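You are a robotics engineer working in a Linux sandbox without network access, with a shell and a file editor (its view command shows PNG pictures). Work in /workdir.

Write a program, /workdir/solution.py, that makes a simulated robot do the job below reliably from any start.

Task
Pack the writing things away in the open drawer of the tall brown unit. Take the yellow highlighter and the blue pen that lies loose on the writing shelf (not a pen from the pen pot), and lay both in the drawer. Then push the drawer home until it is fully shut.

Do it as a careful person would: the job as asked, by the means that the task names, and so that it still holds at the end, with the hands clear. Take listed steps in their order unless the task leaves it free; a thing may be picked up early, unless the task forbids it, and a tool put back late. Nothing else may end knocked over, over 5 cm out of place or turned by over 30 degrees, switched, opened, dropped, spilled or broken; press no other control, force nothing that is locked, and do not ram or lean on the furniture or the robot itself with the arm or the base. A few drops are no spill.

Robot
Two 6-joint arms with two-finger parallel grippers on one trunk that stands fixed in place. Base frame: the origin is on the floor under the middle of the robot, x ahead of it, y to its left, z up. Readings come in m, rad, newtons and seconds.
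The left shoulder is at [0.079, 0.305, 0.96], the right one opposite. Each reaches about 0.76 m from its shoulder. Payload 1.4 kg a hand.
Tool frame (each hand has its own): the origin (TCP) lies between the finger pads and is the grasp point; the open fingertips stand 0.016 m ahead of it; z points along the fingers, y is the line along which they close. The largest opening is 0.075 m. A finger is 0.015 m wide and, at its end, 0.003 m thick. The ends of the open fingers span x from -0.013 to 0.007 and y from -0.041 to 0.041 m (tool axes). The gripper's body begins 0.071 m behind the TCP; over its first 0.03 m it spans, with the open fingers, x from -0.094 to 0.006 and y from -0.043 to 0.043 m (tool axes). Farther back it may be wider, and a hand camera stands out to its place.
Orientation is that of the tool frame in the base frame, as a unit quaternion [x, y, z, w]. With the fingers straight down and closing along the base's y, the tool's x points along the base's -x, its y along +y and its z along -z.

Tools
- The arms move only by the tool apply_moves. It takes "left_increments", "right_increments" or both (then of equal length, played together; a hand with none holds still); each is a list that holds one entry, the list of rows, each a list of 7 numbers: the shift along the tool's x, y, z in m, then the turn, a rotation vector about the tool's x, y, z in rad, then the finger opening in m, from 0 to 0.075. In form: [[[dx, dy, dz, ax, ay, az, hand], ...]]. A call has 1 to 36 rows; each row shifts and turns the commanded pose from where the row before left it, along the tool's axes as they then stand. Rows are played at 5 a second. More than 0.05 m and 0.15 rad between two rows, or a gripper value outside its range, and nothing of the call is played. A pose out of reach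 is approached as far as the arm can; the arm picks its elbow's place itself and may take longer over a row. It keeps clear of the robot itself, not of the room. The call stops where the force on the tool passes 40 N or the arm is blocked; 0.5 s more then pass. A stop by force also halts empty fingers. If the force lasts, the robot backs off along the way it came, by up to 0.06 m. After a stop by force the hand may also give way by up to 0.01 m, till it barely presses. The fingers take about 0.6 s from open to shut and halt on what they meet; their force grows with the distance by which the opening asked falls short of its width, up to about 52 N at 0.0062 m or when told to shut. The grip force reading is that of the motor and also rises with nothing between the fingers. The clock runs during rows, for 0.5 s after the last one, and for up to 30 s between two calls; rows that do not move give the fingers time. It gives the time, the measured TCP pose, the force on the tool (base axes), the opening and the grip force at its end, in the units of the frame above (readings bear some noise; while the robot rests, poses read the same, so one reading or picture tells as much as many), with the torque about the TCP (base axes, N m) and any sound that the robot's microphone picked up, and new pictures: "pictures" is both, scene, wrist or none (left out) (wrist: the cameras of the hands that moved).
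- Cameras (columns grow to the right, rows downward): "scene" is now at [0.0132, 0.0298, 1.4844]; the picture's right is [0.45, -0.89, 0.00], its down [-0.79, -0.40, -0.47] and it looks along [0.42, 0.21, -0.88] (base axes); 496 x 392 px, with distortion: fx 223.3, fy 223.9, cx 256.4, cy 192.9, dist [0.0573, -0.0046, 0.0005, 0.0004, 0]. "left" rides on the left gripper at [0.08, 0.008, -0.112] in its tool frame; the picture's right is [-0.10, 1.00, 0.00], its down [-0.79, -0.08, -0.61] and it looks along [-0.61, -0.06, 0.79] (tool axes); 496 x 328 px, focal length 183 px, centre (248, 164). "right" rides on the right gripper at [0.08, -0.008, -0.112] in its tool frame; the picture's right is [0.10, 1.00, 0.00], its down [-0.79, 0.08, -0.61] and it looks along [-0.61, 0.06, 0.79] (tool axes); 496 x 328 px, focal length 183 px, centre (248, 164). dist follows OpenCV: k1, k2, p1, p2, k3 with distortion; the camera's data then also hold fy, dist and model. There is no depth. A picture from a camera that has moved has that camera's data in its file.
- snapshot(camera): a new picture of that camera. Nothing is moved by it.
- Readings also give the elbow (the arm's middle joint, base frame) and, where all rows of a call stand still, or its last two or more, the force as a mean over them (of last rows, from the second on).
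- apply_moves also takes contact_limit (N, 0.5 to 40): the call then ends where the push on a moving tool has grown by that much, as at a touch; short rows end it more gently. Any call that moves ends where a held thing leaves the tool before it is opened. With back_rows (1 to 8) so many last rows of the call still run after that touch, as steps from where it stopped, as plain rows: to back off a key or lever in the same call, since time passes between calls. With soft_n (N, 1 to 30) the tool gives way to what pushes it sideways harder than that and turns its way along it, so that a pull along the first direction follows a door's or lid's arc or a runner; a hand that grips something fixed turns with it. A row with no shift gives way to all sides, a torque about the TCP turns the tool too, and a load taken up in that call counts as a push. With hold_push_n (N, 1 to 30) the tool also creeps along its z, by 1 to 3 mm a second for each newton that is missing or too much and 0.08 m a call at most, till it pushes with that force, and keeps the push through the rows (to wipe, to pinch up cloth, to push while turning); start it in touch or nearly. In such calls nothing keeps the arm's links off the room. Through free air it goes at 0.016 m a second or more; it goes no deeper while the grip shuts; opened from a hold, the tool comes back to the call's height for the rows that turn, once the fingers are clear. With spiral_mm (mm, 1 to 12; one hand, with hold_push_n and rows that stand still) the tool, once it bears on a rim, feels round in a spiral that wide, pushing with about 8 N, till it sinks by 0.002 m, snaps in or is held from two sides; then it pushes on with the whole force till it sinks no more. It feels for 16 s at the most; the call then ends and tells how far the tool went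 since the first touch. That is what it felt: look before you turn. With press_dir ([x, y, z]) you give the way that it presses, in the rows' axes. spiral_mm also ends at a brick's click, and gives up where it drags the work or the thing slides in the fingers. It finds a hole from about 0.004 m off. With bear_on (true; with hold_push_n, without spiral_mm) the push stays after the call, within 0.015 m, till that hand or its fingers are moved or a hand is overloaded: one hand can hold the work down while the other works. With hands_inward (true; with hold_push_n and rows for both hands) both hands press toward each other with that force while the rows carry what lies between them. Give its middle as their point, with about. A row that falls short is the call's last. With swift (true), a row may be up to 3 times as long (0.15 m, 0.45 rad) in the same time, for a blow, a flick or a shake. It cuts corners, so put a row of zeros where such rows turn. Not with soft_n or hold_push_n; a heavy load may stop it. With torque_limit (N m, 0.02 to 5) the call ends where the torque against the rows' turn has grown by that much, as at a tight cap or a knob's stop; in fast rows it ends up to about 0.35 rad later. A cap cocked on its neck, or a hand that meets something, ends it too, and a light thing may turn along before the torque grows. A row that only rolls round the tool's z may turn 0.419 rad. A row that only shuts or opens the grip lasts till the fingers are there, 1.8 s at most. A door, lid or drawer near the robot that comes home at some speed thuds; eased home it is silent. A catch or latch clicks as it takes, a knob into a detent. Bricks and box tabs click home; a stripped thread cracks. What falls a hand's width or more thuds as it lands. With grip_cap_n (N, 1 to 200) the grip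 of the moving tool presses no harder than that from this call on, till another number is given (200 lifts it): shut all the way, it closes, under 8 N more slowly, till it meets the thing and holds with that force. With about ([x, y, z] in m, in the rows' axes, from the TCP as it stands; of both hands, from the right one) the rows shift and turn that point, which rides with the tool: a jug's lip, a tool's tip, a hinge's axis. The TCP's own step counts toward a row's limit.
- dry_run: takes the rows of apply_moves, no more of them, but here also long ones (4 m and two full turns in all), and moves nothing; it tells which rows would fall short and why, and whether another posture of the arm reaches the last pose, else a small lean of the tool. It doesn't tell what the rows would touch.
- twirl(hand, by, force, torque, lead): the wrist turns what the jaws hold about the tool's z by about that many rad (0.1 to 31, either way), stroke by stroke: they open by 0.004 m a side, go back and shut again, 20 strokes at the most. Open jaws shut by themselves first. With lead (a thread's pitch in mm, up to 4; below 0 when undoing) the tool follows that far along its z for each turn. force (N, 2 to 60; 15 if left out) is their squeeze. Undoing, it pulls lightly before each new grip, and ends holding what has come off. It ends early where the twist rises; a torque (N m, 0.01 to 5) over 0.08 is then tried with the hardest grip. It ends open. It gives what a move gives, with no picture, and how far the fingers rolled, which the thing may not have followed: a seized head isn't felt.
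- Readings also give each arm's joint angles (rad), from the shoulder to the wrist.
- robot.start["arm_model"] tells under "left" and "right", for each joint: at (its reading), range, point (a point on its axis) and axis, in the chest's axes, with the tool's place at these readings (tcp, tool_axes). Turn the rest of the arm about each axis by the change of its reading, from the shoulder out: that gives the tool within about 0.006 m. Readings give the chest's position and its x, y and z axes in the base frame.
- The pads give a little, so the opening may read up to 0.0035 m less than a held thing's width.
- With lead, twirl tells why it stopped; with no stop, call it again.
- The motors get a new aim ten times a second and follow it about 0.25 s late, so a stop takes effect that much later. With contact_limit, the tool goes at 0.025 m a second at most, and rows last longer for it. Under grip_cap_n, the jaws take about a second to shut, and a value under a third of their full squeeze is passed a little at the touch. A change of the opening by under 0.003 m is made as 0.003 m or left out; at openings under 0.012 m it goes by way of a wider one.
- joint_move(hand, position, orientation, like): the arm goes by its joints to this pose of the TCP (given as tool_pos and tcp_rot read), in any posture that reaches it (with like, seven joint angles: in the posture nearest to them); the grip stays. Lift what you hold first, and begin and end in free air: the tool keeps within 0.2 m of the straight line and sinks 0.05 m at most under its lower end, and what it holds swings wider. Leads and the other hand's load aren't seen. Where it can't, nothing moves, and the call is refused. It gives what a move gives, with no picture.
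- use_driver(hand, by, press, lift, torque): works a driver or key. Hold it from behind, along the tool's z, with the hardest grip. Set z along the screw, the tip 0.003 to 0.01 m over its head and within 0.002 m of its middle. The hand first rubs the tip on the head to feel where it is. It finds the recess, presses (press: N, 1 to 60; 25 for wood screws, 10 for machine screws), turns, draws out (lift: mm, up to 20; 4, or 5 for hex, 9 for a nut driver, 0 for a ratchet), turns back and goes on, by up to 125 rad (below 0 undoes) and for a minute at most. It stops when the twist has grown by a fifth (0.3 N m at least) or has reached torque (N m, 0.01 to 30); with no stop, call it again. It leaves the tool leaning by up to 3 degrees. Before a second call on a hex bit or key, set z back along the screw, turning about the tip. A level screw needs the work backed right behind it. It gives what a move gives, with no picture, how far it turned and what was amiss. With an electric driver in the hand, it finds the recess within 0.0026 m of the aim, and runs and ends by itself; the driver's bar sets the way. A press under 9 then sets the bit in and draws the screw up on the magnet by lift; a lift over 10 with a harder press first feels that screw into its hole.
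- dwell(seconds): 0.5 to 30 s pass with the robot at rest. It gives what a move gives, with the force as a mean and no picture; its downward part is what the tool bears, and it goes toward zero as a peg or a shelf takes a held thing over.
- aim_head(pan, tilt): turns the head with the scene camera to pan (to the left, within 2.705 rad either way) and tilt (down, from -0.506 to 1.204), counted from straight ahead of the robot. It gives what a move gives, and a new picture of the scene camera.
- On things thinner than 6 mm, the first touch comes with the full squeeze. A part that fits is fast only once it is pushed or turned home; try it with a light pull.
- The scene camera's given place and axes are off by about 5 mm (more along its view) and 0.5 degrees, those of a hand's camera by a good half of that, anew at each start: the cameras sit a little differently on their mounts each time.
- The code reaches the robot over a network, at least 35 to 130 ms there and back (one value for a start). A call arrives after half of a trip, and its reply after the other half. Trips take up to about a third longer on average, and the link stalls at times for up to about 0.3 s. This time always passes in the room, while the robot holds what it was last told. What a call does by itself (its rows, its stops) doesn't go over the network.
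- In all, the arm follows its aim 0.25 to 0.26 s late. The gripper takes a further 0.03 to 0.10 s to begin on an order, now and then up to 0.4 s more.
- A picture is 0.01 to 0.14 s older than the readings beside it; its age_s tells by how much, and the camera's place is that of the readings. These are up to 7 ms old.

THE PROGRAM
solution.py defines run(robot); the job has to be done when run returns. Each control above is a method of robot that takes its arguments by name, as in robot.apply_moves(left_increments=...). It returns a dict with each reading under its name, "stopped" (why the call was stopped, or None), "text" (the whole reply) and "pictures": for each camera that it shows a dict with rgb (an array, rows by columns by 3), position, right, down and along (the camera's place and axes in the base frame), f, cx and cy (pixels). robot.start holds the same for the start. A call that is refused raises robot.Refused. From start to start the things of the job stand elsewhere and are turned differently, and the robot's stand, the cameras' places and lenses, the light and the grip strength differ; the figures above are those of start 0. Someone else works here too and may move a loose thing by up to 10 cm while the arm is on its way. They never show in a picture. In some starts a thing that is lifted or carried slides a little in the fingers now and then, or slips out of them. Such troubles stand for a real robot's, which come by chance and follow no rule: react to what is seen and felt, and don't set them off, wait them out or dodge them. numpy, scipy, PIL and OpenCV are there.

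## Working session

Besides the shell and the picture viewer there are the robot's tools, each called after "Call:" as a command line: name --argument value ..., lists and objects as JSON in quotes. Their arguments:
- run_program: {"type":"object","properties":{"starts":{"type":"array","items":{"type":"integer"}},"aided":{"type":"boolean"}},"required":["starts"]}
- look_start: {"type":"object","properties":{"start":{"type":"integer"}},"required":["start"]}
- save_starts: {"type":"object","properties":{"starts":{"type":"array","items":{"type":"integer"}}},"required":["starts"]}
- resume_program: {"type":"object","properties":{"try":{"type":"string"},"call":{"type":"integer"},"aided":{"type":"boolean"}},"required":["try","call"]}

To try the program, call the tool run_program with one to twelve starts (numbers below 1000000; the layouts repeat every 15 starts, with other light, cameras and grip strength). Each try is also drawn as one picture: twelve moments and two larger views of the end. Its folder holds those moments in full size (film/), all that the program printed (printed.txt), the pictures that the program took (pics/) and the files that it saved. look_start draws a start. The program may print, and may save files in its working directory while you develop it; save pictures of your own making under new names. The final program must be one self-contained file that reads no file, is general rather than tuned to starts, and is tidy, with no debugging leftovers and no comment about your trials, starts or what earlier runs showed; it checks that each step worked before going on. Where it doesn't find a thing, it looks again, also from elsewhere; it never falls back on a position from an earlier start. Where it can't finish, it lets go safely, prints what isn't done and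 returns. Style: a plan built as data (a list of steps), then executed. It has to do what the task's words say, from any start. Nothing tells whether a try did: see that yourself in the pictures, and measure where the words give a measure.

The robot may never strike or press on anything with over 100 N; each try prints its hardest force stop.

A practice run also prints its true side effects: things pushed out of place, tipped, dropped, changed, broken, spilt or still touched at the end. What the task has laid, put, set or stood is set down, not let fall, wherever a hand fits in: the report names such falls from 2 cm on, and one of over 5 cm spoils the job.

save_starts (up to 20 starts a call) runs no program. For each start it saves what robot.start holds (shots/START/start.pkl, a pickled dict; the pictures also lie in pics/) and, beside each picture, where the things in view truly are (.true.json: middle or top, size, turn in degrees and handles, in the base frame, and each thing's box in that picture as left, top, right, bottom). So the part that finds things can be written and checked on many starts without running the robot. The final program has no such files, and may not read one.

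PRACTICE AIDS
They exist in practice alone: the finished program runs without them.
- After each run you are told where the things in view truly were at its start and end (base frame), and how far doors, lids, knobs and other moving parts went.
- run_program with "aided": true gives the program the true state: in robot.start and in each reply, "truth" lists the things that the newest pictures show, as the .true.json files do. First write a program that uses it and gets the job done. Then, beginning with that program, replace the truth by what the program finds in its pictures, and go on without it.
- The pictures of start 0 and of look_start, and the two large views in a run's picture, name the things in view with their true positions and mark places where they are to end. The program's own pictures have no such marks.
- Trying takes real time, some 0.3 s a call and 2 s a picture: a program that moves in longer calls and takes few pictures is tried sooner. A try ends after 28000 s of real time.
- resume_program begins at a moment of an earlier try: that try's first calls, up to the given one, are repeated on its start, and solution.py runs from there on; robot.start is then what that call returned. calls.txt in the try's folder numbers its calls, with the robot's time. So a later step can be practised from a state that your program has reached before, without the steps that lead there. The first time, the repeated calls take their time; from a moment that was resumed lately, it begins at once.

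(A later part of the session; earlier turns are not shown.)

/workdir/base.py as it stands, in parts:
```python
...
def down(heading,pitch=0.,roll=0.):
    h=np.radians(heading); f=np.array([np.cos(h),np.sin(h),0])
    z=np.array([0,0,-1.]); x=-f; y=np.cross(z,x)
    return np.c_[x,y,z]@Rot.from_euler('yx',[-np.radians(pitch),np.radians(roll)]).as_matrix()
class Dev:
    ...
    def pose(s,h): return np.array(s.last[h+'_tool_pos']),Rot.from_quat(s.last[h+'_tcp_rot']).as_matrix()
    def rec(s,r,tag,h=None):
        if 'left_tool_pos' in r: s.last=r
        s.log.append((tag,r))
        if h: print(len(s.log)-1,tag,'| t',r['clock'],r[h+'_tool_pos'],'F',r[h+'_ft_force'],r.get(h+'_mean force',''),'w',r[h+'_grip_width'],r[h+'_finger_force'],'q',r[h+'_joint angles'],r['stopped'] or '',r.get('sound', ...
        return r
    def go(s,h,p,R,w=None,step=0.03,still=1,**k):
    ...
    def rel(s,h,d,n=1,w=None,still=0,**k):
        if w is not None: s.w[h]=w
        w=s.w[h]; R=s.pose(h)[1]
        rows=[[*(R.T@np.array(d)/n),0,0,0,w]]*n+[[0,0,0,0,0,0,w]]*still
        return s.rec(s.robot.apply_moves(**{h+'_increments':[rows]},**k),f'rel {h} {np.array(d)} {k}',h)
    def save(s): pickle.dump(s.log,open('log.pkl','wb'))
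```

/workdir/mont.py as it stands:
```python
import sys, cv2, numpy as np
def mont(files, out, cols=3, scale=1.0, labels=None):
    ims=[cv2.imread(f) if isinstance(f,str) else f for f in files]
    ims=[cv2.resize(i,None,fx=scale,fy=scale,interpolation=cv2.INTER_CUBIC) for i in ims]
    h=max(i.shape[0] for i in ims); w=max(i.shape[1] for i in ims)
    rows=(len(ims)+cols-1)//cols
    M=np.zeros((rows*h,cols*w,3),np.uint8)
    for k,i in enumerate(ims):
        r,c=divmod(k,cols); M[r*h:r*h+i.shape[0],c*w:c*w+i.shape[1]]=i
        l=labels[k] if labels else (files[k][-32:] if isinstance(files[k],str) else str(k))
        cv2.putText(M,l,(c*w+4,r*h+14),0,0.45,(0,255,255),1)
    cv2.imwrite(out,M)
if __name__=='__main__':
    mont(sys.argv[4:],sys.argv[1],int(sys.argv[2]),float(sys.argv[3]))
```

View /workdir/view/a.png

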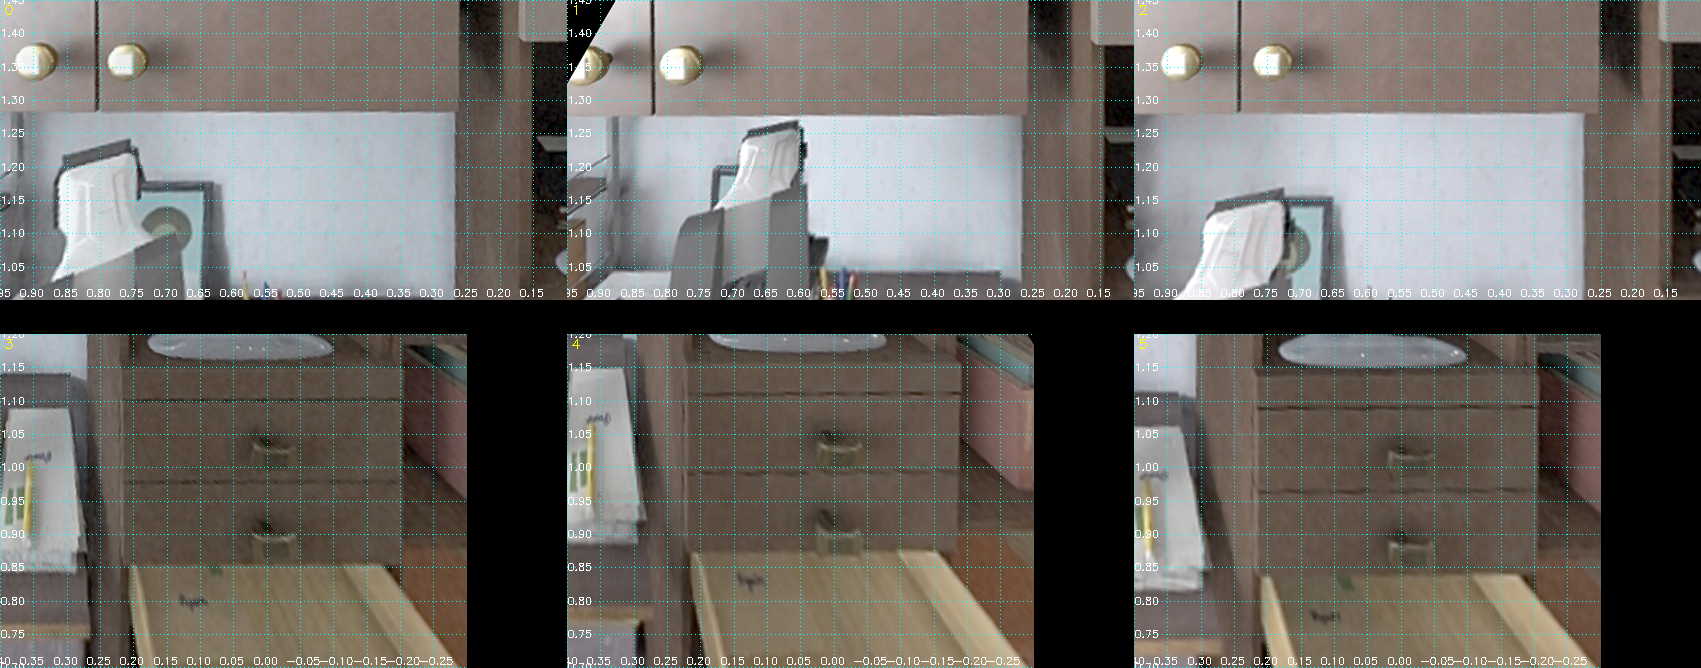

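Call:
resume_program --try "006_start0" --call 42 --aided true

```text
start 0: the program ran to its end; ended at 102 s after 15 calls; force stops 0; side effects: none; picture: runs/007_start0/film.png
truly, at the start (base frame, m): pen middle [0.243, 0.523, 0.725], turned -34.0 degrees; desk unit drawer1 top [0.602, 0.138, 0.733], turned -45.0 degrees; highlighter middle [0.424, 0.481, 0.751], turned 45.0 degrees; desk unit bottom drawer middle [0.563, 0.099, 0.756], slid to 0.2 (shut 0.0, open 0.3); envelope middle [0.439, 0.116, 0.735], turned -47.0 degrees; stoneware mug middle [0.34, 0.586, 0.787], turned -30.0 degrees; envelope middle [0.483, 0.511, 0.741], turned 136.0 degrees; envelope middle [0.483, 0.513, 0.742], turned 142.0 degrees; booklet middle [0.481, 0.514, 0.737], turned 136.0 degrees; booklet middle [0.474, 0.515, 0.729], turned 132.0 degrees; envelope middle [0.48, 0.504, 0.725], turned 139.0 degrees; envelope middle [0.483, 0.513, 0.732], turned 142.0 degrees; booklet middle [0.477, 0.52, 0.722], turned 135.0 degrees; faceted glass middle [0.262, 0.693, 0.782], turned 45.0 degrees; envelope middle [0.573, -0.021, 0.734], turned -44.0 degrees; envelope middle [0.575, -0.018, 0.733], turned -47.0 degrees
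truly, at the end (base frame, m): pen middle [0.613, 0.276, 0.741], turned -44.0 degrees; desk unit bottom drawer middle [0.704, 0.24, 0.756], slid to 0.0 (shut 0.0, open 0.3); envelope middle [0.586, 0.263, 0.735], turned -48.0 degrees; envelope middle [0.722, 0.128, 0.734], turned -44.0 degrees; desk unit second drawer middle [0.704, 0.239, 0.882], slid to 0.0 (shut 0.0, open 0.3); stoneware mug middle [0.34, 0.586, 0.787], turned -30.0 degrees; envelope middle [0.483, 0.511, 0.741], turned 136.0 degrees; envelope middle [0.483, 0.513, 0.742], turned 142.0 degrees; booklet middle [0.481, 0.514, 0.737], turned 136.0 degrees; envelope middle [0.48, 0.504, 0.725], turned 139.0 degrees; booklet middle [0.474, 0.515, 0.729], turned 132.0 degrees; envelope middle [0.483, 0.513, 0.732], turned 142.0 degrees; envelope middle [0.686, 0.361, 0.733], turned -44.0 degrees; booklet middle [0.477, 0.52, 0.722], turned 135.0 degrees; desk unit top drawer middle [0.704, 0.24, 1.01], slid to 0.0 (shut 0.0, open 0.3); faceted glass middle [0.262, 0.693, 0.782], turned 45.0 degrees
truly, parts that move: desk unit bottom drawer slides from 0 (shut) to 300 (open) mm: 200 at the start, 0 to 200 on the way, 0 at the end; desk unit second drawer slides from 0 (shut) to 300 (open) mm: 0 at the start, 0 to 0 on the way, 0 at the end; desk unit top drawer slides from 0 (shut) to 300 (open) mm: 0 at the start, 0 to 0 on the way, 0 at the end
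t 94.1 [0.4749, 0.1321, 0.7739] F [-6.4, -5.2, 2.9]  w 0.0 35.7 q [0.81, 0.967, 0.0, 1.7, -0.641, 1.588, 0.012]  
   a= [0.1513 0.085  0.7739] [ 0.8977  0.0032 -0.4405] [0.0569] []
10 rel right [0.0212 0.0212 0.    ] {'contact_limit': 25, 'pictures': 'none'} | t 95.9 [0.4966, 0.1542, 0.7745] F [-7.6, -8.8, 3.3]  w 0.0 35.6 q [0.808, 1.049, 0.0, 1.511, -0.538, 1.588, 0.012]  
   a= [0.1823 0.0853 0.7745] [ 0.8991  0.0045 -0.4376] [0.0258] []
11 rel right [0.0212 0.0212 0.    ] {'contact_limit': 25, 'pictures': 'wrist'} | t 98.1 [0.5132, 0.1714, 0.7794] F [-2.4, -0.7, 0.2]  w 0.0 36.3 q [0.808, 1.11, 0.0, 1.326, -0.386, 1.588, 0.012] stopped in row 5 (right hand): the force on the tool changed by as much as was asked; the commanded pose now lies on the row's line, as far along as the tool got 
   a= [0.2062 0.0857 0.7794] [ 0.8872  0.0023 -0.4614] [0.0] ['heard: thud']
clock: 98.1
left_tool_pos: [0.2754, 0.3167, 0.9127]
left_tcp_rot: [0.172, 0.981, -0.016, 0.091]
left_ft_force: [0.9, 0.3, 1.0]
left_torque: [0.0, 0.01, -0.02]
left_grip_width: 0.0277
left_finger_force: 0.0
left_joint angles: [-0.054, -0.188, 0.0, 2.248, 0.911, 1.499, -0.396]
left_elbow: [0.0311, 0.2979, 1.2191]
right_tool_pos: [0.5132, 0.1714, 0.7794]
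right_tcp_rot: [-0.327, 0.79, 0.2, 0.479]
right_ft_force: [-2.4, -0.7, 0.2]
right_torque: [-0.08, -0.03, -0.03]
right_grip_width: 0.0
right_finger_force: 36.3
right_joint angles: [0.808, 1.11, 0.0, 1.326, -0.386, 1.588, 0.012]
right_elbow: [0.2369, -0.114, 1.0771]
right joints allow a turn about the tool's z of: [1.92, -2.094]
chest position: [0.0001, -0.0001, 0.96]
chest axes: [[1.0, 0.0, 0.0], [0.0, 1.0, 0.0], [0.0, 0.0, 1.0]]
head pan, tilt: [0.466, 1.079]
heard: thud
stopped in row 5 (right hand): the force on the tool changed by as much as was asked; the commanded pose now lies on the row's line, as far along as the tool got
12 rel right [0.0212 0.0212 0.    ] {'contact_limit': 30, 'pictures': 'both'} | t 99.6 [0.513, 0.172, 0.7779] F [1.5, 1.1, 0.6]  w 0.0 36.3 q [0.81, 1.122, 0.0, 1.257, -0.269, 1.588, 0.01] stopped in row 4 (right hand): the force on the tool changed by as much as was asked; the commanded pose now lies on the row's line, as far along as the tool got 
   a= [0.2065 0.0863 0.7779] [ 0.859   0.0056 -0.5119]
13 rel right [-0.0566 -0.0566 -0.    ] {'pictures': 'both'} | t 101.2 [0.4571, 0.1161, 0.7692] F [4.3, 3.8, -3.5]  w 0.0 36.0 q [0.813, 0.908, 0.0, 1.766, -0.56, 1.588, 0.01]  
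every row is in reach
every row is in reach
```

```bash
cd /workdir; head -16 runs/007_start0/printed.txt | sed 's/ q \[[^]]*\]//; s/the force on the tool changed.*/TOUCH/' | cut -c1-200;  python3 mont.py view/a.png 4 1 $(ls runs/007_start0/pics/*.png | tail -12)
```

```text
1 go right [ 0.27 -0.2   0.98] | t 77.2 [0.2697, -0.2007, 0.9828] F [0.8, -0.9, 1.2]  w 0.0 36.1  
2 go right [ 0.3361 -0.0138  0.93  ] | t 79.6 [0.3402, -0.0163, 0.9318] F [0.0, 0.1, 2.3]  w 0.0 36.6  
3 go right [ 0.3431 -0.0067  0.775 ] | t 81.7 [0.3387, -0.0079, 0.7694] F [-1.1, -1.7, 3.4]  w 0.0 36.3  
4 rel right [0.0566 0.0566 0.    ] {'contact_limit': 6, 'pictures': 'both'} | t 84.8 [0.3746, 0.03, 0.7741] F [0.3, 0.2, -1.2]  w 0.0 35.7 stopped in row 12 (right hand): TOUCH
5 rel right [0.0212 0.0212 0.    ] {'contact_limit': 25, 'pictures': 'wrist'} | t 86.7 [0.3912, 0.0474, 0.7727] F [-3.0, -4.1, 3.6]  w 0.0 35.9  
   a= [0.0322 0.0843 0.7727] [ 0.9001  0.0052 -0.4357] [0.1755] []
6 rel right [0.0212 0.0212 0.    ] {'contact_limit': 25, 'pictures': 'none'} | t 88.5 [0.4113, 0.0681, 0.7729] F [-3.8, -4.2, 2.9]  w 0.0 36.2  
   a= [0.0611 0.0847 0.7729] [ 0.8987  0.0039 -0.4386] [0.1469] []
7 rel right [0.0212 0.0212 0.    ] {'contact_limit': 25, 'pictures': 'none'} | t 90.4 [0.433, 0.0899, 0.773] F [-4.4, -3.4, 2.8]  w 0.0 36.3  
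   a= [0.0919 0.0848 0.773 ] [ 0.8986  0.0014 -0.4388] [0.1162] []
8 rel right [0.0212 0.0212 0.    ] {'contact_limit': 25, 'pictures': 'wrist'} | t 92.2 [0.4534, 0.1106, 0.7735] F [-3.9, -5.5, 3.4]  w 0.0 35.6  
   a= [0.1209 0.085  0.7735] [ 0.8976  0.0041 -0.4409] [0.0871] []
9 rel right [0.0212 0.0212 0.    ] {'contact_limit': 25, 'pictures': 'none'} | t 94.1 [0.4749, 0.1321, 0.7739] F [-6.4, -5.2, 2.9]  w 0.0 35.7  
   a= [0.1513 0.085  0.7739] [ 0.8977  0.0032 -0.4405] [0.0569] []
10 rel right [0.0212 0.0212 0.    ] {'contact_limit': 25, 'pictures': 'none'} | t 95.9 [0.4966, 0.1542, 0.7745] F [-7.6, -8.8, 3.3]  w 0.0 35.6  
   a= [0.1823 0.0853 0.7745] [ 0.8991  0.0045 -0.4376] [0.0258] []
```

View /workdir/view/a.png

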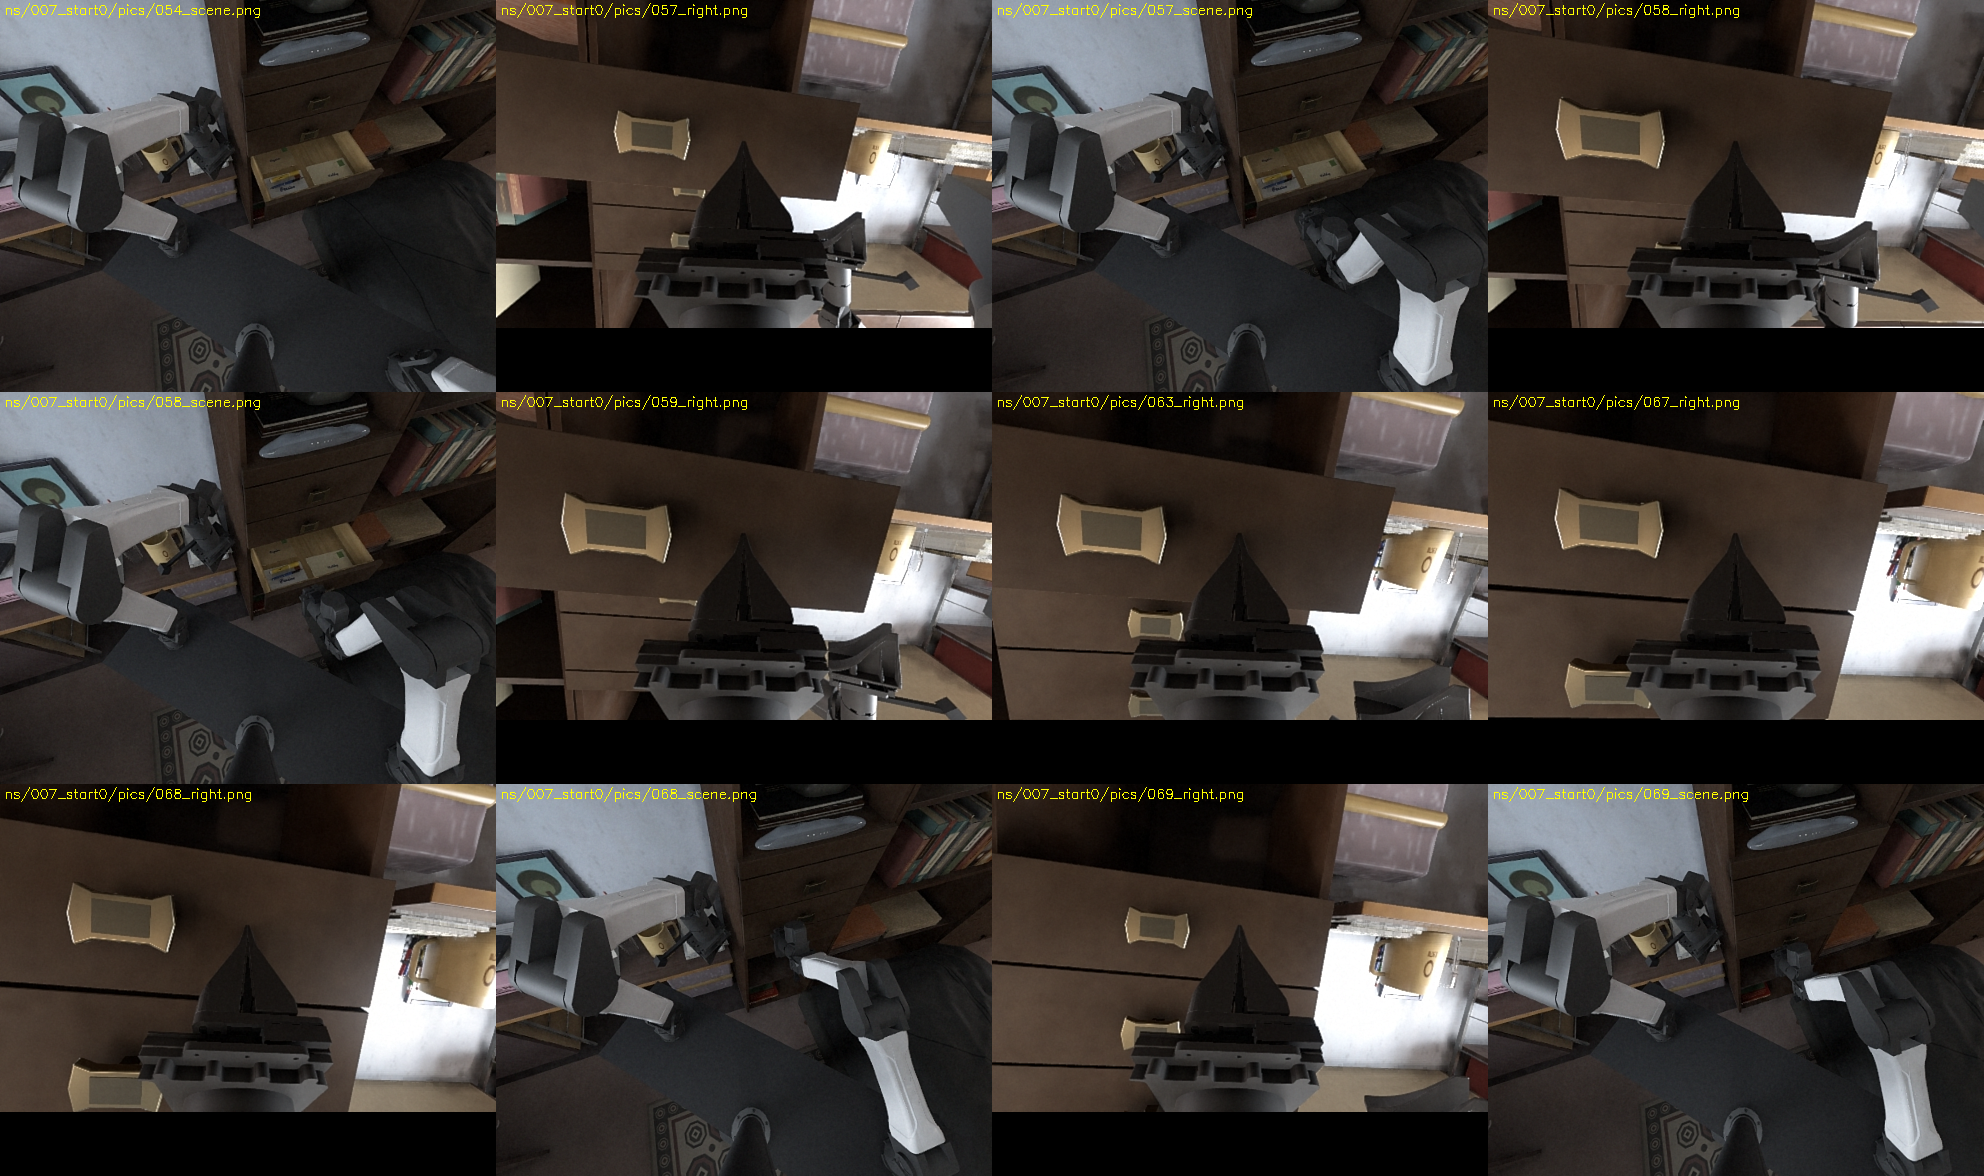

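```bash
cd /workdir; cat base.py > solution.py; cat >> solution.py <<'EOF'
RM=np.array([[1,-1,0],[1,1,0],[0,0,2**.5]])/2**.5
def run(robot):
    d=Dev(robot)
    try: body(robot,d)
    finally: d.save()
def body(robot,d):
    T=robot.start['truth']
    H=np.array([t for t in T if t['name']=='desk unit bottom drawer'][0]['handles'][0][:2]+[0])
    B=lambda *p: RM@np.array(p)+H
    L='left'
    def truth(name,old=None):
        c=[t for t in d.last['truth'] if t['name']==name and t['centre'][2]<0.78]
        if c and old and np.linalg.norm(np.array(c[0]['centre'])-old['centre'])>0.004: print('MOVED',name,(np.array(old['centre'])-H)@RM,old['yaw'],'->',(np.array(c[0]['centre'])-H)@RM,c[0]['yaw'])
        return c[0] if c else old
    def reach(h,poses):
        p0,R0=d.pose(h); rows=[]
        for p,R in poses:
            rows.append([*(R0.T@(p-p0)),*Rot.from_matrix(R0.T@R).as_rotvec(),0.03]); p0,R0=p,R
        t=robot.dry_run(**{h+'_increments':[rows]})['text']
        if 'short' in t: print('DRY',t[:250])
        return 'short' not in t
    known={n:truth(n) for n in('pen','highlighter')}
    d.go('right',[0.24,-0.15,1.0],down(0))
    d.go('right',[0.24,-0.42,1.0],down(-30))
    p=d.pose('left')[0]
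    d.go('left',[min(p[0],0.26),p[1],0.98],down(0))
    d.go('left',[0.10,0.52,0.96],down(50),pictures='wrist')
    d.rec(robot.aim_head(pan=0.4,tilt=0.95),'survey')
    for k,(name,w,a) in enumerate([('highlighter',0.038,0.155),('pen',0.031,0.125)]):
      for attempt in range(3):
        t=known[name]=truth(name,known[name]); c=np.array(t['centre'])
        best=None
        for head in sorted([(t['yaw']+180*i+180)%360-180 for i in(0,1)],key=lambda h:abs(h-np.degrees(np.arctan2(c[1]-0.3,c[0]-0.06))+15)):
            R=down(head,10); away=RM@np.array([-0.7,-0.7,0]); R=down(head,10,6*np.sign(R[:,1]@away))
            if reach(L,[(np.r_[c[:2],0.89],R),(c+[0,0,0.005],R)]): best=R; break
        if best is None: print('NO GRASP'); return
        fw=np.array([np.cos(np.radians(head)),np.sin(np.radians(head)),0])
        d.go(L,np.r_[c[:2],0.89]-0.03*fw,R,w=w,pictures='wrist')
        t=known[name]=truth(name,known[name])
        if np.linalg.norm(c-t['centre'])>0.004: continue
        d.go(L,c+[0,0,0.07],R,pictures='wrist')
        t=known[name]=truth(name,known[name])
        if np.linalg.norm(c-t['centre'])>0.004:
            d.go(L,np.r_[c[:2],0.89],R); continue
        d.go(L,c+[0,0,0.035],R,pictures='wrist')
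        d.rel(L,[0,0,-0.04],n=12,contact_limit=6)
        d.rel(L,[0,0,0.004 if k==0 else 0.001],still=1)
        d.rel(L,[0,0,0],n=4,w=0)
        d.go(L,[c[0],c[1],0.885],R,pictures='wrist')
        r=d.go(L,B(0.14,0.36,0.89),down(-20,10))
        if r['left_grip_width']<0.004:
            print('LOST'); d.go('left',[0.10,0.52,0.96],down(50),w=0.06,pictures='both'); continue
        R=down(-45,10,-12 if k==0 else -3)
        r=d.go(L,B(a,0.08,0.875),R,pictures='wrist')
        if r['left_grip_width']<0.004:
            print('LOST'); d.go(L,B(0.14,0.36,0.91),down(-20,10),pictures='both'); d.go('left',[0.10,0.52,0.96],down(50),w=0.06,pictures='both'); continue
        d.go(L,B(a,0.08,0.78),R)
        d.rel(L,[0,0,-0.045],n=14,contact_limit=6)
        d.rel(L,[0,0,0],n=4,w=0.028)
        d.go(L,B(a,0.08,0.875),R,pictures='wrist')
        d.go(L,B(0.13,0.38,0.91),down(-20,10),pictures='both')
        print([(t['name'],(np.array(t['centre'])-H)@RM,t.get('yaw')) for t in d.last['truth'] if t['name'] in('pen','highlighter')])
        break
    L='right'
    d.go(L,[0.27,-0.2,0.98],down(15,20),w=0)
    for th in (65,58,50,42):
        if reach(L,[(B(-0.04,0.08,0.93),down(45,th)),(B(-0.04,0.08,0.775),down(45,th)),(B(0.23,0.08,0.775),down(45,70))]): break
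    print('theta',th)
    d.go(L,B(-0.04,0.08,0.93),down(45,th))
    d.go(L,B(-0.04,0.08,0.775),down(45,th))
    for a in (0.06,0.12,0.18):
        d.go(L,B(a,0.08,0.775),down(45,th+(70-th)*a/0.18),step=0.005,still=0,contact_limit=25)
    r=d.go(L,B(0.24,0.08,0.775),down(45,70),step=0.002,still=0,contact_limit=22)
    print('END a=',(d.pose(L)[0]-H)@RM,r.get('heard'))
    d.go(L,B(0.1,0.08,0.775),down(45,65),pictures='both')
EOF
cat > summ.py <<'EOF'
import sys,re,glob
for f in sorted(glob.glob(f'runs/{sys.argv[1]}_start*/printed.txt')):
    print('==',f)
    for l in open(f):
        if re.search(sys.argv[2],l): print('  ',re.sub(r' q \[[^]]*\]','',l.strip()).replace('the force on the tool changed by as much as was asked; the commanded pose now lies on the row\'s line, as far along as the tool got','TOUCH')[:int(sys.argv[3]) if len(sys.argv)>3 else 260])
EOF
echo 'print("."*1500)' > /dev/null; sed -i 's/    finally: d.save()/    finally: d.save(); print("\\n"*1500)/' solution.py
```

```text
(no output)
```

Call:
run_program --starts '[8,12,6,4,11,14]' --aided true

```text
start 8: the program ran to its end; ended at 33 s after 22 calls; force stops 0; side effects: highlighter on the floor; highlighter was dropped, not set down; highlighter was let fall 82 cm into its place; picture: runs/008_start8/film.png
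truly, at the start (base frame, m): pen middle [0.13, 0.487, 0.725], turned 141.0 degrees; desk unit drawer1 top [0.532, 0.068, 0.733], turned -45.0 degrees; highlighter middle [0.354, 0.41, 0.751], turned 45.0 degrees; desk unit bottom drawer middle [0.492, 0.028, 0.756], slid to 0.2 (shut 0.0, open 0.3); faceted glass middle [0.191, 0.622, 0.782], turned 45.0 degrees; booklet middle [0.097, 0.761, 0.786], turned -38.0 degrees; booklet middle [0.098, 0.763, 0.782], turned -38.0 degrees; letter middle [0.099, 0.778, 0.789], its own corners [[-0.062, 0.693, 0.789], [0.125, 0.598, 0.789], [0.26, 0.862, 0.786], [0.073, 0.958, 0.785]], 100% lying open; envelope middle [0.369, 0.045, 0.735], turned -47.0 degrees; pen middle [0.273, 0.697, 0.795], turned -17.0 degrees; booklet middle [0.089, 0.78, 0.774], turned -45.0 degrees; booklet middle [0.089, 0.773, 0.763], turned -44.0 degrees; pencil middle [0.308, 0.659, 0.809], turned 106.0 degrees; pencil middle [0.292, 0.72, 0.809], turned -75.0 degrees; marker pen middle [0.287, 0.679, 0.791], turned 152.0 degrees; magazine middle [0.089, 0.775, 0.754], turned -47.0 degrees
truly, at the end (base frame, m): desk unit drawer1 top [0.532, 0.068, 0.733], turned -45.0 degrees; highlighter middle [0.263, 0.253, 0.009], turned -15.0 degrees; desk unit bottom drawer middle [0.492, 0.028, 0.756], slid to 0.2 (shut 0.0, open 0.3); envelope middle [0.369, 0.045, 0.735], turned -47.0 degrees; envelope middle [0.412, 0.44, 0.741], turned 136.0 degrees; stoneware mug middle [0.269, 0.515, 0.787], turned -30.0 degrees; envelope middle [0.41, 0.434, 0.725], turned 139.0 degrees; envelope middle [0.413, 0.443, 0.742], turned 142.0 degrees; envelope middle [0.467, 0.142, 0.733], turned -44.0 degrees; booklet middle [0.41, 0.443, 0.737], turned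 136.0 degrees; booklet middle [0.403, 0.444, 0.729], turned 132.0 degrees; envelope middle [0.412, 0.442, 0.732], turned 142.0 degrees; booklet middle [0.406, 0.449, 0.722], turned 135.0 degrees; faceted glass middle [0.191, 0.622, 0.782], turned 45.0 degrees; wallet middle [0.382, 0.594, 0.729], turned 55.0 degrees; desk unit second drawer middle [0.633, 0.169, 0.882], slid to 0.0 (shut 0.0, open 0.3)
truly, parts that move: desk unit bottom drawer slides from 0 (shut) to 300 (open) mm: 200 at the start, 200 to 200 on the way, 200 at the end; desk unit second drawer slides from 0 (shut) to 300 (open) mm: 0 at the start, 0 to 0 on the way, 0 at the end
8]  
18 go left [0.411  0.0602 0.875 ] | t 31.6 [0.2487, 0.2502, 0.8457] F [0.3, 0.2, 1.0]  w 0.0274 0.0 q [0.297, -0.072, 0.0, 2.443, 0.668, 1.635, 0.072] stopped in row 3 (left hand): the arm was blocked (forearm on something outside); the commanded pose is now the measured one 
19 go left [0.1812 0.2546 0.91  ] | t 32.5 [0.2394, 0.2494, 0.8607] F [1.8, 0.0, 0.2]  w 0.0274 0.0 q [0.312, -0.185, 0.0, 2.47, 0.717, 1.628, 0.061]  
[('highlighter', array([0.1867, 0.321 , 0.009 ]), -15.0)]
DRY left hand would fall short: row 1, 2 (row 1: the arm would meet the robot's body; short by 0.263 m and 2.705 rad; no clear posture reaches the last pose from here; it does with the tool turned by [-0.262, -0.035, 0.017] rad about the base axes)
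DRY left hand would fall short: row 1, 2 (row 1: the arm would meet the robot's body; short by 0.263 m and 0.436 rad; no clear posture reaches the last pose from here; it does with the tool turned by [-0.401, 0.332, -0.087] rad about the base axes)
NO GRASP

start 12: the program ran to its end; ended at 86 s after 44 calls; force stops 0; side effects: pen was let fall 3 cm into its place; picture: runs/008_start12/film.png
truly, at the start (base frame, m): pen middle [0.32, 0.526, 0.725], turned -37.0 degrees; desk unit drawer1 top [0.673, 0.138, 0.733], turned -45.0 degrees; highlighter middle [0.495, 0.481, 0.751], turned 45.0 degrees; desk unit bottom drawer middle [0.633, 0.099, 0.756], slid to 0.2 (shut 0.0, open 0.3); envelope middle [0.51, 0.116, 0.735], turned -47.0 degrees; stoneware mug middle [0.411, 0.586, 0.787], turned -30.0 degrees; envelope middle [0.554, 0.511, 0.741], turned 136.0 degrees; envelope middle [0.554, 0.513, 0.742], turned 142.0 degrees; booklet middle [0.552, 0.514, 0.737], turned 136.0 degrees; booklet middle [0.545, 0.515, 0.729], turned 132.0 degrees; envelope middle [0.551, 0.504, 0.725], turned 139.0 degrees; envelope middle [0.554, 0.513, 0.732], turned 142.0 degrees; envelope middle [0.644, -0.021, 0.734], turned -44.0 degrees; envelope middle [0.646, -0.018, 0.733], turned -47.0 degrees; booklet middle [0.548, 0.519, 0.722], turned 135.0 degrees; crumpled wrapper middle [0.678, 0.158, 1.151], turned -45.0 degrees
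truly, at the end (base frame, m): desk unit bottom drawer middle [0.775, 0.24, 0.756], slid to 0.0 (shut 0.0, open 0.3); stoneware mug middle [0.411, 0.586, 0.787], turned -30.0 degrees; desk unit second drawer middle [0.774, 0.239, 0.882], slid to 0.0 (shut 0.0, open 0.3); envelope middle [0.554, 0.511, 0.741], turned 136.0 degrees; envelope middle [0.554, 0.513, 0.742], turned 142.0 degrees; booklet middle [0.552, 0.514, 0.737], turned 136.0 degrees; booklet middle [0.545, 0.515, 0.729], turned 132.0 degrees; envelope middle [0.551, 0.504, 0.725], turned 139.0 degrees; envelope middle [0.554, 0.513, 0.732], turned 142.0 degrees; booklet middle [0.548, 0.519, 0.722], turned 135.0 degrees; envelope middle [0.757, 0.361, 0.733], turned -44.0 degrees; faceted glass middle [0.332, 0.693, 0.782], turned 45.0 degrees; desk unit top drawer middle [0.775, 0.24, 1.01], slid to 0.0 (shut 0.0, open 0.3); wallet middle [0.523, 0.665, 0.729], turned 55.0 degrees; crumpled wrapper middle [0.678, 0.158, 1.151], turned -45.0 degrees
truly, parts that move: desk unit bottom drawer slides from 0 (shut) to 300 (open) mm: 200 at the start, 0 to 200 on the way, 0 at the end; desk unit second drawer slides from 0 (shut) to 300 (open) mm: 0 at the start, 0 to 0 on the way, 0 at the end; desk unit top drawer slides from 0 (shut) to 300 (open) mm: 0 at the start, 0 to 0 on the way, 0 at the end
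0, 2.382, -1.091, 1.452, -0.058]  
37 go right [0.4849 0.064  0.775 ] | t 74.9 [0.4837, 0.0626, 0.7766] F [-4.4, -4.7, 2.2]  w 0.0 37.0 q [0.682, 0.88, 0.0, 1.948, -0.841, 1.47, -0.054]  
38 go right [0.5273 0.1064 0.775 ] | t 78.1 [0.5276, 0.1064, 0.775] F [-5.9, -6.2, 3.0]  w 0.0 36.9 q [0.696, 1.035, 0.0, 1.628, -0.714, 1.487, -0.04]  
39 go right [0.5697 0.1488 0.775 ] | t 81.1 [0.5708, 0.1491, 0.7755] F [-8.3, -8.0, 3.9]  w 0.0 37.2 q [0.705, 1.222, 0.0, 1.236, -0.539, 1.494, -0.021]  
40 go right [0.6121 0.1913 0.775 ] | t 84.7 [0.5875, 0.1665, 0.7813] F [0.3, 1.6, 0.2]  w 0.0 37.3 q [0.707, 1.304, 0.0, 0.998, -0.353, 1.492, -0.023] stopped in row 15 (right hand): the force on the tool changed by as much as was asked; the commanded pose now lies on the row's line, as far along as the tool got 
END a= [0.2051 0.0799 0.7813] thud
41 go right [0.5131 0.0923 0.775 ] | t 86.3 [0.5103, 0.0945, 0.7652] F [-0.1, 0.1, -0.9]  w 0.0 36.8 q [0.7, 0.997, 0.0, 1.705, -0.688, 1.492, -0.031]

start 6: the program ran to its end; ended at 87 s after 44 calls; force stops 0; side effects: highlighter was let fall 2 cm into its place; picture: runs/008_start6/film.png
truly, at the start (base frame, m): pen middle [0.269, 0.404, 0.725], turned -39.0 degrees; desk unit drawer1 top [0.602, 0.068, 0.733], turned -45.0 degrees; highlighter middle [0.424, 0.41, 0.751], turned 45.0 degrees; desk unit bottom drawer middle [0.563, 0.028, 0.756], slid to 0.2 (shut 0.0, open 0.3); envelope middle [0.439, 0.045, 0.735], turned -47.0 degrees; faceted glass middle [0.262, 0.622, 0.782], turned 45.0 degrees; stoneware mug middle [0.34, 0.515, 0.787], turned -30.0 degrees; pencil middle [0.379, 0.659, 0.809], turned 106.0 degrees; pen middle [0.344, 0.697, 0.795], turned -17.0 degrees; marker pen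 middle [0.357, 0.679, 0.791], turned 152.0 degrees; booklet middle [0.168, 0.761, 0.786], turned -38.0 degrees; booklet middle [0.169, 0.763, 0.782], turned -38.0 degrees; pencil middle [0.362, 0.72, 0.809], turned -75.0 degrees; letter middle [0.17, 0.778, 0.789], its own corners [[0.009, 0.693, 0.789], [0.196, 0.598, 0.789], [0.331, 0.862, 0.786], [0.144, 0.958, 0.785]], 100% lying open; pen middle [0.399, 0.683, 0.795], turned 164.0 degrees; booklet middle [0.16, 0.78, 0.774], turned -45.0 degrees
truly, at the end (base frame, m): desk unit bottom drawer middle [0.704, 0.169, 0.756], slid to -0.0 (shut 0.0, open 0.3); envelope middle [0.583, 0.189, 0.735], turned -47.0 degrees; envelope middle [0.719, 0.054, 0.734], turned -44.0 degrees; stoneware mug middle [0.34, 0.515, 0.787], turned -30.0 degrees; desk unit second drawer middle [0.703, 0.169, 0.882], slid to 0.0 (shut 0.0, open 0.3); envelope middle [0.483, 0.44, 0.741], turned 136.0 degrees; envelope middle [0.483, 0.443, 0.742], turned 142.0 degrees; booklet middle [0.481, 0.443, 0.737], turned 136.0 degrees; envelope middle [0.48, 0.433, 0.725], turned 139.0 degrees; booklet middle [0.474, 0.444, 0.729], turned 132.0 degrees; envelope middle [0.483, 0.442, 0.732], turned 142.0 degrees; booklet middle [0.477, 0.449, 0.722], turned 135.0 degrees; envelope middle [0.683, 0.287, 0.733], turned -44.0 degrees; faceted glass middle [0.262, 0.622, 0.782], turned 45.0 degrees; desk unit top drawer middle [0.704, 0.169, 1.01], slid to 0.0 (shut 0.0, open 0.3); wallet middle [0.453, 0.594, 0.729], turned 55.0 degrees
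truly, parts that move: desk unit bottom drawer slides from 0 (shut) to 300 (open) mm: 200 at the start, -0 to 200 on the way, -0 at the end; desk unit second drawer slides from 0 (shut) to 300 (open) mm: 0 at the start, 0 to 0 on the way, 0 at the end; desk unit top drawer slides from 0 (shut) to 300 (open) mm: 0 at the start, 0 to 0 on the way, 0 at the end
796, -1.463, 1.4, -0.079]  
37 go right [ 0.4139 -0.007   0.775 ] | t 74.4 [0.4062, -0.0145, 0.7674] F [-3.9, -3.9, 4.6]  w 0.0 44.5 q [0.644, 0.73, 0.0, 2.428, -1.138, 1.431, -0.068]  
38 go right [0.4563 0.0354 0.775 ] | t 78.0 [0.4526, 0.0337, 0.7684] F [-6.5, -5.9, 4.0]  w 0.0 44.6 q [0.674, 0.838, 0.0, 2.152, -1.011, 1.464, -0.04]  
39 go right [0.4987 0.0778 0.775 ] | t 81.2 [0.4959, 0.0771, 0.7704] F [-5.7, -6.1, 2.4]  w 0.0 44.7 q [0.688, 0.955, 0.0, 1.869, -0.878, 1.477, -0.031]  
40 go right [0.5411 0.1203 0.775 ] | t 85.0 [0.5174, 0.0942, 0.7839] F [0.8, 0.5, -0.2]  w 0.0 44.4 q [0.688, 0.979, 0.0, 1.74, -0.791, 1.477, -0.031] stopped in row 16 (right hand): the force on the tool changed by as much as was asked; the commanded pose now lies on the row's line, as far along as the tool got 
END a= [0.2048 0.0783 0.7839] thud
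41 go right [0.4421 0.0213 0.775 ] | t 86.5 [0.4388, 0.0214, 0.7691] F [2.3, 2.5, -2.2]  w 0.0 44.4 q [0.675, 0.791, 0.0, 2.225, -1.005, 1.475, -0.044]

start 4: the program ran to its end; ended at 39 s after 22 calls; force stops 0; side effects: none; picture: runs/008_start4/film.png
truly, at the start (base frame, m): pen middle [0.216, 0.401, 0.725], turned -37.0 degrees; desk unit drawer1 top [0.567, 0.032, 0.733], turned -45.0 degrees; highlighter middle [0.389, 0.375, 0.751], turned 45.0 degrees; desk unit bottom drawer middle [0.527, -0.008, 0.756], slid to 0.2 (shut 0.0, open 0.3); envelope middle [0.404, 0.01, 0.735], turned -47.0 degrees; envelope middle [0.503, 0.107, 0.733], turned -44.0 degrees; envelope middle [0.537, -0.127, 0.734], turned -44.0 degrees; envelope middle [0.54, -0.124, 0.733], turned -47.0 degrees; crumpled wrapper middle [0.572, 0.052, 1.151], turned -45.0 degrees; stoneware mug middle [0.304, 0.479, 0.787], turned -30.0 degrees; envelope middle [0.448, 0.405, 0.741], turned 136.0 degrees; envelope middle [0.448, 0.407, 0.742], turned 142.0 degrees; desk unit second drawer middle [0.668, 0.133, 0.882], slid to 0.0 (shut 0.0, open 0.3); booklet middle [0.446, 0.408, 0.737], turned 136.0 degrees; envelope middle [0.445, 0.398, 0.725], turned 139.0 degrees; booklet middle [0.439, 0.409, 0.729], turned 132.0 degrees
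truly, at the end (base frame, m): pen middle [0.216, 0.401, 0.725], turned -37.0 degrees; desk unit drawer1 top [0.567, 0.032, 0.733], turned -45.0 degrees; highlighter middle [0.448, 0.037, 0.744], turned -45.0 degrees; desk unit bottom drawer middle [0.527, -0.008, 0.756], slid to 0.2 (shut 0.0, open 0.3); stoneware mug middle [0.304, 0.479, 0.787], turned -30.0 degrees; envelope middle [0.404, 0.01, 0.736], turned -47.0 degrees; envelope middle [0.448, 0.405, 0.741], turned 136.0 degrees; envelope middle [0.448, 0.407, 0.742], turned 142.0 degrees; booklet middle [0.446, 0.408, 0.737], turned 136.0 degrees; booklet middle [0.439, 0.409, 0.729], turned 132.0 degrees; envelope middle [0.448, 0.407, 0.732], turned 142.0 degrees; booklet middle [0.442, 0.413, 0.722], turned 135.0 degrees; envelope middle [0.503, 0.107, 0.733], turned -44.0 degrees; faceted glass middle [0.226, 0.587, 0.782], turned 45.0 degrees; pencil middle [0.344, 0.623, 0.809], turned 106.0 degrees; wallet middle [0.417, 0.559, 0.729], turned 55.0 degrees
truly, parts that move: desk unit bottom drawer slides from 0 (shut) to 300 (open) mm: 200 at the start, 200 to 200 on the way, 200 at the end; desk unit second drawer slides from 0 (shut) to 300 (open) mm: 0 at the start, 0 to 0 on the way, 0 at the end; desk unit top drawer slides from 0 (shut) to 300 (open) mm: 0 at the start, 0 to 0 on the way, 0 at the end
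 
17 rel left [0 0 0] {} | t 33.9 [0.4442, 0.0241, 0.7634] F [-2.4, 2.2, 0.4] [-2.56, 2.31, 0.01] w 0.0279 0.0 q [0.702, 0.988, 0.0, 1.239, 0.731, 1.765, -0.126]  
18 go left [0.446  0.0242 0.875 ] | t 35.4 [0.447, 0.0245, 0.866] F [1.7, -1.1, -1.1]  w 0.0279 0.0 q [0.698, 0.876, 0.0, 1.026, 1.058, 1.765, -0.129]  
19 go left [0.2162 0.2186 0.91  ] | t 38.4 [0.2173, 0.2156, 0.9159] F [1.8, -2.6, 0.6]  w 0.0279 0.1 q [0.485, -0.358, 0.0, 2.358, 0.949, 1.597, 0.131]  
[('pen', array([0.2588, 0.5091, 0.725 ]), -37.0), ('highlighter', array([0.1655, 0.0877, 0.744 ]), -45.0)]
DRY left hand would fall short: row 1, 2 (row 1: the arm would meet the robot's body; short by 0.174 m and 0.279 rad; no clear posture reaches the last pose from here; it does with the tool turned by [-0.209, 0.157, -0.052] rad about the base axes)
DRY left hand would fall short: row 2 (row 2: the arm would meet the robot's body; short by 0.098 m and 0.0 rad; no clear posture reaches the last pose from here)
NO GRASP

start 11: the program ran to its end; ended at 87 s after 44 calls; force stops 0; side effects: none; picture: runs/008_start11/film.png
truly, at the start (base frame, m): pen middle [0.319, 0.374, 0.725], turned 138.0 degrees; desk unit drawer1 top [0.602, 0.068, 0.733], turned -45.0 degrees; highlighter middle [0.424, 0.41, 0.751], turned 45.0 degrees; desk unit bottom drawer middle [0.563, 0.028, 0.756], slid to 0.2 (shut 0.0, open 0.3); envelope middle [0.439, 0.045, 0.735], turned -47.0 degrees; envelope middle [0.573, -0.092, 0.734], turned -44.0 degrees; envelope middle [0.575, -0.089, 0.733], turned -47.0 degrees; envelope middle [0.538, 0.142, 0.733], turned -44.0 degrees; crumpled wrapper middle [0.607, 0.087, 1.151], turned -45.0 degrees; stoneware mug middle [0.34, 0.515, 0.787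], turned -30.0 degrees; envelope middle [0.483, 0.44, 0.741], turned 136.0 degrees; envelope middle [0.483, 0.443, 0.742], turned 142.0 degrees; booklet middle [0.481, 0.443, 0.737], turned 136.0 degrees; envelope middle [0.48, 0.433, 0.725], turned 139.0 degrees; booklet middle [0.474, 0.444, 0.729], turned 132.0 degrees; envelope middle [0.483, 0.442, 0.732], turned 142.0 degrees
truly, at the end (base frame, m): desk unit bottom drawer middle [0.704, 0.169, 0.756], slid to -0.0 (shut 0.0, open 0.3); envelope middle [0.585, 0.19, 0.735], turned -47.0 degrees; envelope middle [0.721, 0.057, 0.734], turned -44.0 degrees; stoneware mug middle [0.34, 0.515, 0.787], turned -30.0 degrees; desk unit second drawer middle [0.703, 0.169, 0.882], slid to 0.0 (shut 0.0, open 0.3); envelope middle [0.483, 0.44, 0.741], turned 136.0 degrees; envelope middle [0.483, 0.443, 0.742], turned 142.0 degrees; booklet middle [0.481, 0.443, 0.737], turned 136.0 degrees; envelope middle [0.48, 0.433, 0.725], turned 139.0 degrees; booklet middle [0.474, 0.444, 0.729], turned 132.0 degrees; envelope middle [0.483, 0.442, 0.732], turned 142.0 degrees; booklet middle [0.477, 0.449, 0.722], turned 135.0 degrees; envelope middle [0.685, 0.289, 0.733], turned -44.0 degrees; desk unit top drawer middle [0.704, 0.169, 1.01], slid to 0.0 (shut 0.0, open 0.3); faceted glass middle [0.262, 0.622, 0.782], turned 45.0 degrees; crumpled wrapper middle [0.607, 0.087, 1.151], turned -45.0 degrees
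truly, parts that move: desk unit bottom drawer slides from 0 (shut) to 300 (open) mm: 200 at the start, -0 to 200 on the way, -0 at the end; desk unit top drawer slides from 0 (shut) to 300 (open) mm: 0 at the start, 0 to 0 on the way, 0 at the end; desk unit second drawer slides from 0 (shut) to 300 (open) mm: 0 at the start, 0 to 0 on the way, 0 at the end
.801, -1.457, 1.407, -0.08]  
37 go right [ 0.4139 -0.007   0.775 ] | t 75.4 [0.4091, -0.014, 0.7724] F [-3.3, -3.6, 3.2]  w 0.0 39.9 q [0.641, 0.724, 0.0, 2.428, -1.15, 1.429, -0.061]  
38 go right [0.4563 0.0354 0.775 ] | t 78.8 [0.4557, 0.0338, 0.7722] F [-3.6, -3.5, 2.4]  w 0.0 39.7 q [0.672, 0.833, 0.0, 2.149, -1.016, 1.471, -0.042]  
39 go right [0.4987 0.0778 0.775 ] | t 81.9 [0.4976, 0.0766, 0.7724] F [-5.2, -5.0, 2.6]  w 0.0 40.5 q [0.686, 0.953, 0.0, 1.869, -0.887, 1.478, -0.03]  
40 go right [0.5411 0.1203 0.775 ] | t 85.2 [0.5142, 0.0934, 0.7867] F [0.1, -0.3, 0.9]  w 0.0 40.7 q [0.691, 0.974, 0.0, 1.773, -0.852, 1.482, -0.03] stopped in row 14 (right hand): the force on the tool changed by as much as was asked; the commanded pose now lies on the row's line, as far along as the tool got 
END a= [0.2019 0.08   0.7867] thud
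41 go right [0.4421 0.0213 0.775 ] | t 86.9 [0.4392, 0.0251, 0.7631] F [2.3, 3.0, -5.2]  w 0.0 40.0 q [0.681, 0.815, 0.0, 2.206, -1.012, 1.477, -0.04]

start 14: the program ran to its end; ended at 96 s after 44 calls; force stops 0; side effects: none; picture: runs/008_start14/film.png
truly, at the start (base frame, m): pen middle [0.221, 0.467, 0.725], turned 116.0 degrees; desk unit drawer1 top [0.602, 0.068, 0.733], turned -45.0 degrees; highlighter middle [0.424, 0.41, 0.751], turned 45.0 degrees; desk unit bottom drawer middle [0.563, 0.028, 0.756], slid to 0.2 (shut 0.0, open 0.3); envelope middle [0.439, 0.045, 0.735], turned -47.0 degrees; stoneware mug middle [0.34, 0.515, 0.787], turned -30.0 degrees; envelope middle [0.538, 0.142, 0.733], turned -44.0 degrees; envelope middle [0.483, 0.44, 0.741], turned 136.0 degrees; envelope middle [0.483, 0.443, 0.742], turned 142.0 degrees; booklet middle [0.481, 0.443, 0.737], turned 136.0 degrees; booklet middle [0.474, 0.444, 0.729], turned 132.0 degrees; envelope middle [0.48, 0.433, 0.725], turned 139.0 degrees; envelope middle [0.483, 0.442, 0.732], turned 142.0 degrees; booklet middle [0.477, 0.449, 0.722], turned 135.0 degrees; envelope middle [0.573, -0.092, 0.734], turned -44.0 degrees; envelope middle [0.575, -0.089, 0.733], turned -47.0 degrees
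truly, at the end (base frame, m): pen middle [0.615, 0.196, 0.741], turned -42.0 degrees; desk unit bottom drawer middle [0.704, 0.169, 0.756], slid to 0.0 (shut 0.0, open 0.3); envelope middle [0.586, 0.192, 0.735], turned -48.0 degrees; envelope middle [0.723, 0.058, 0.734], turned -43.0 degrees; stoneware mug middle [0.34, 0.515, 0.787], turned -30.0 degrees; desk unit second drawer middle [0.703, 0.169, 0.882], slid to 0.0 (shut 0.0, open 0.3); envelope middle [0.483, 0.44, 0.741], turned 136.0 degrees; envelope middle [0.483, 0.443, 0.742], turned 142.0 degrees; booklet middle [0.481, 0.443, 0.737], turned 136.0 degrees; envelope middle [0.48, 0.433, 0.725], turned 139.0 degrees; booklet middle [0.474, 0.444, 0.729], turned 132.0 degrees; envelope middle [0.483, 0.442, 0.732], turned 142.0 degrees; booklet middle [0.477, 0.449, 0.722], turned 135.0 degrees; envelope middle [0.687, 0.291, 0.733], turned -44.0 degrees; desk unit top drawer middle [0.704, 0.169, 1.01], slid to 0.0 (shut 0.0, open 0.3); faceted glass middle [0.262, 0.622, 0.782], turned 45.0 degrees
truly, parts that move: desk unit bottom drawer slides from 0 (shut) to 300 (open) mm: 200 at the start, 0 to 200 on the way, 0 at the end; desk unit second drawer slides from 0 (shut) to 300 (open) mm: 0 at the start, 0 to 0 on the way, 0 at the end; desk unit top drawer slides from 0 (shut) to 300 (open) mm: 0 at the start, 0 to 0 on the way, 0 at the end
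806, -1.447, 1.403, -0.084]  
37 go right [ 0.4139 -0.007   0.775 ] | t 83.9 [0.4131, -0.0098, 0.7725] F [-2.8, -3.1, 4.0]  w 0.0 38.6 q [0.649, 0.737, 0.0, 2.41, -1.155, 1.449, -0.063]  
38 go right [0.4563 0.0354 0.775 ] | t 87.1 [0.4562, 0.0322, 0.7724] F [-2.7, -4.5, 2.0]  w 0.0 38.1 q [0.667, 0.834, 0.0, 2.155, -1.028, 1.459, -0.049]  
39 go right [0.4987 0.0778 0.775 ] | t 90.3 [0.4993, 0.0751, 0.773] F [-4.0, -5.7, 2.5]  w 0.0 38.9 q [0.684, 0.949, 0.0, 1.868, -0.876, 1.485, -0.033]  
40 go right [0.5411 0.1203 0.775 ] | t 94.0 [0.5146, 0.0978, 0.7856] F [0.1, 0.0, 0.8]  w 0.0 38.4 q [0.698, 0.981, 0.0, 1.752, -0.826, 1.487, -0.03] stopped in row 15 (right hand): the force on the tool changed by as much as was asked; the commanded pose now lies on the row's line, as far along as the tool got 
END a= [0.2053 0.0829 0.7856] thud
41 go right [0.4421 0.0213 0.775 ] | t 95.6 [0.4384, 0.024, 0.7657] F [2.1, 2.9, -4.1]  w 0.0 38.7 q [0.677, 0.806, 0.0, 2.215, -1.012, 1.464, -0.038]
```

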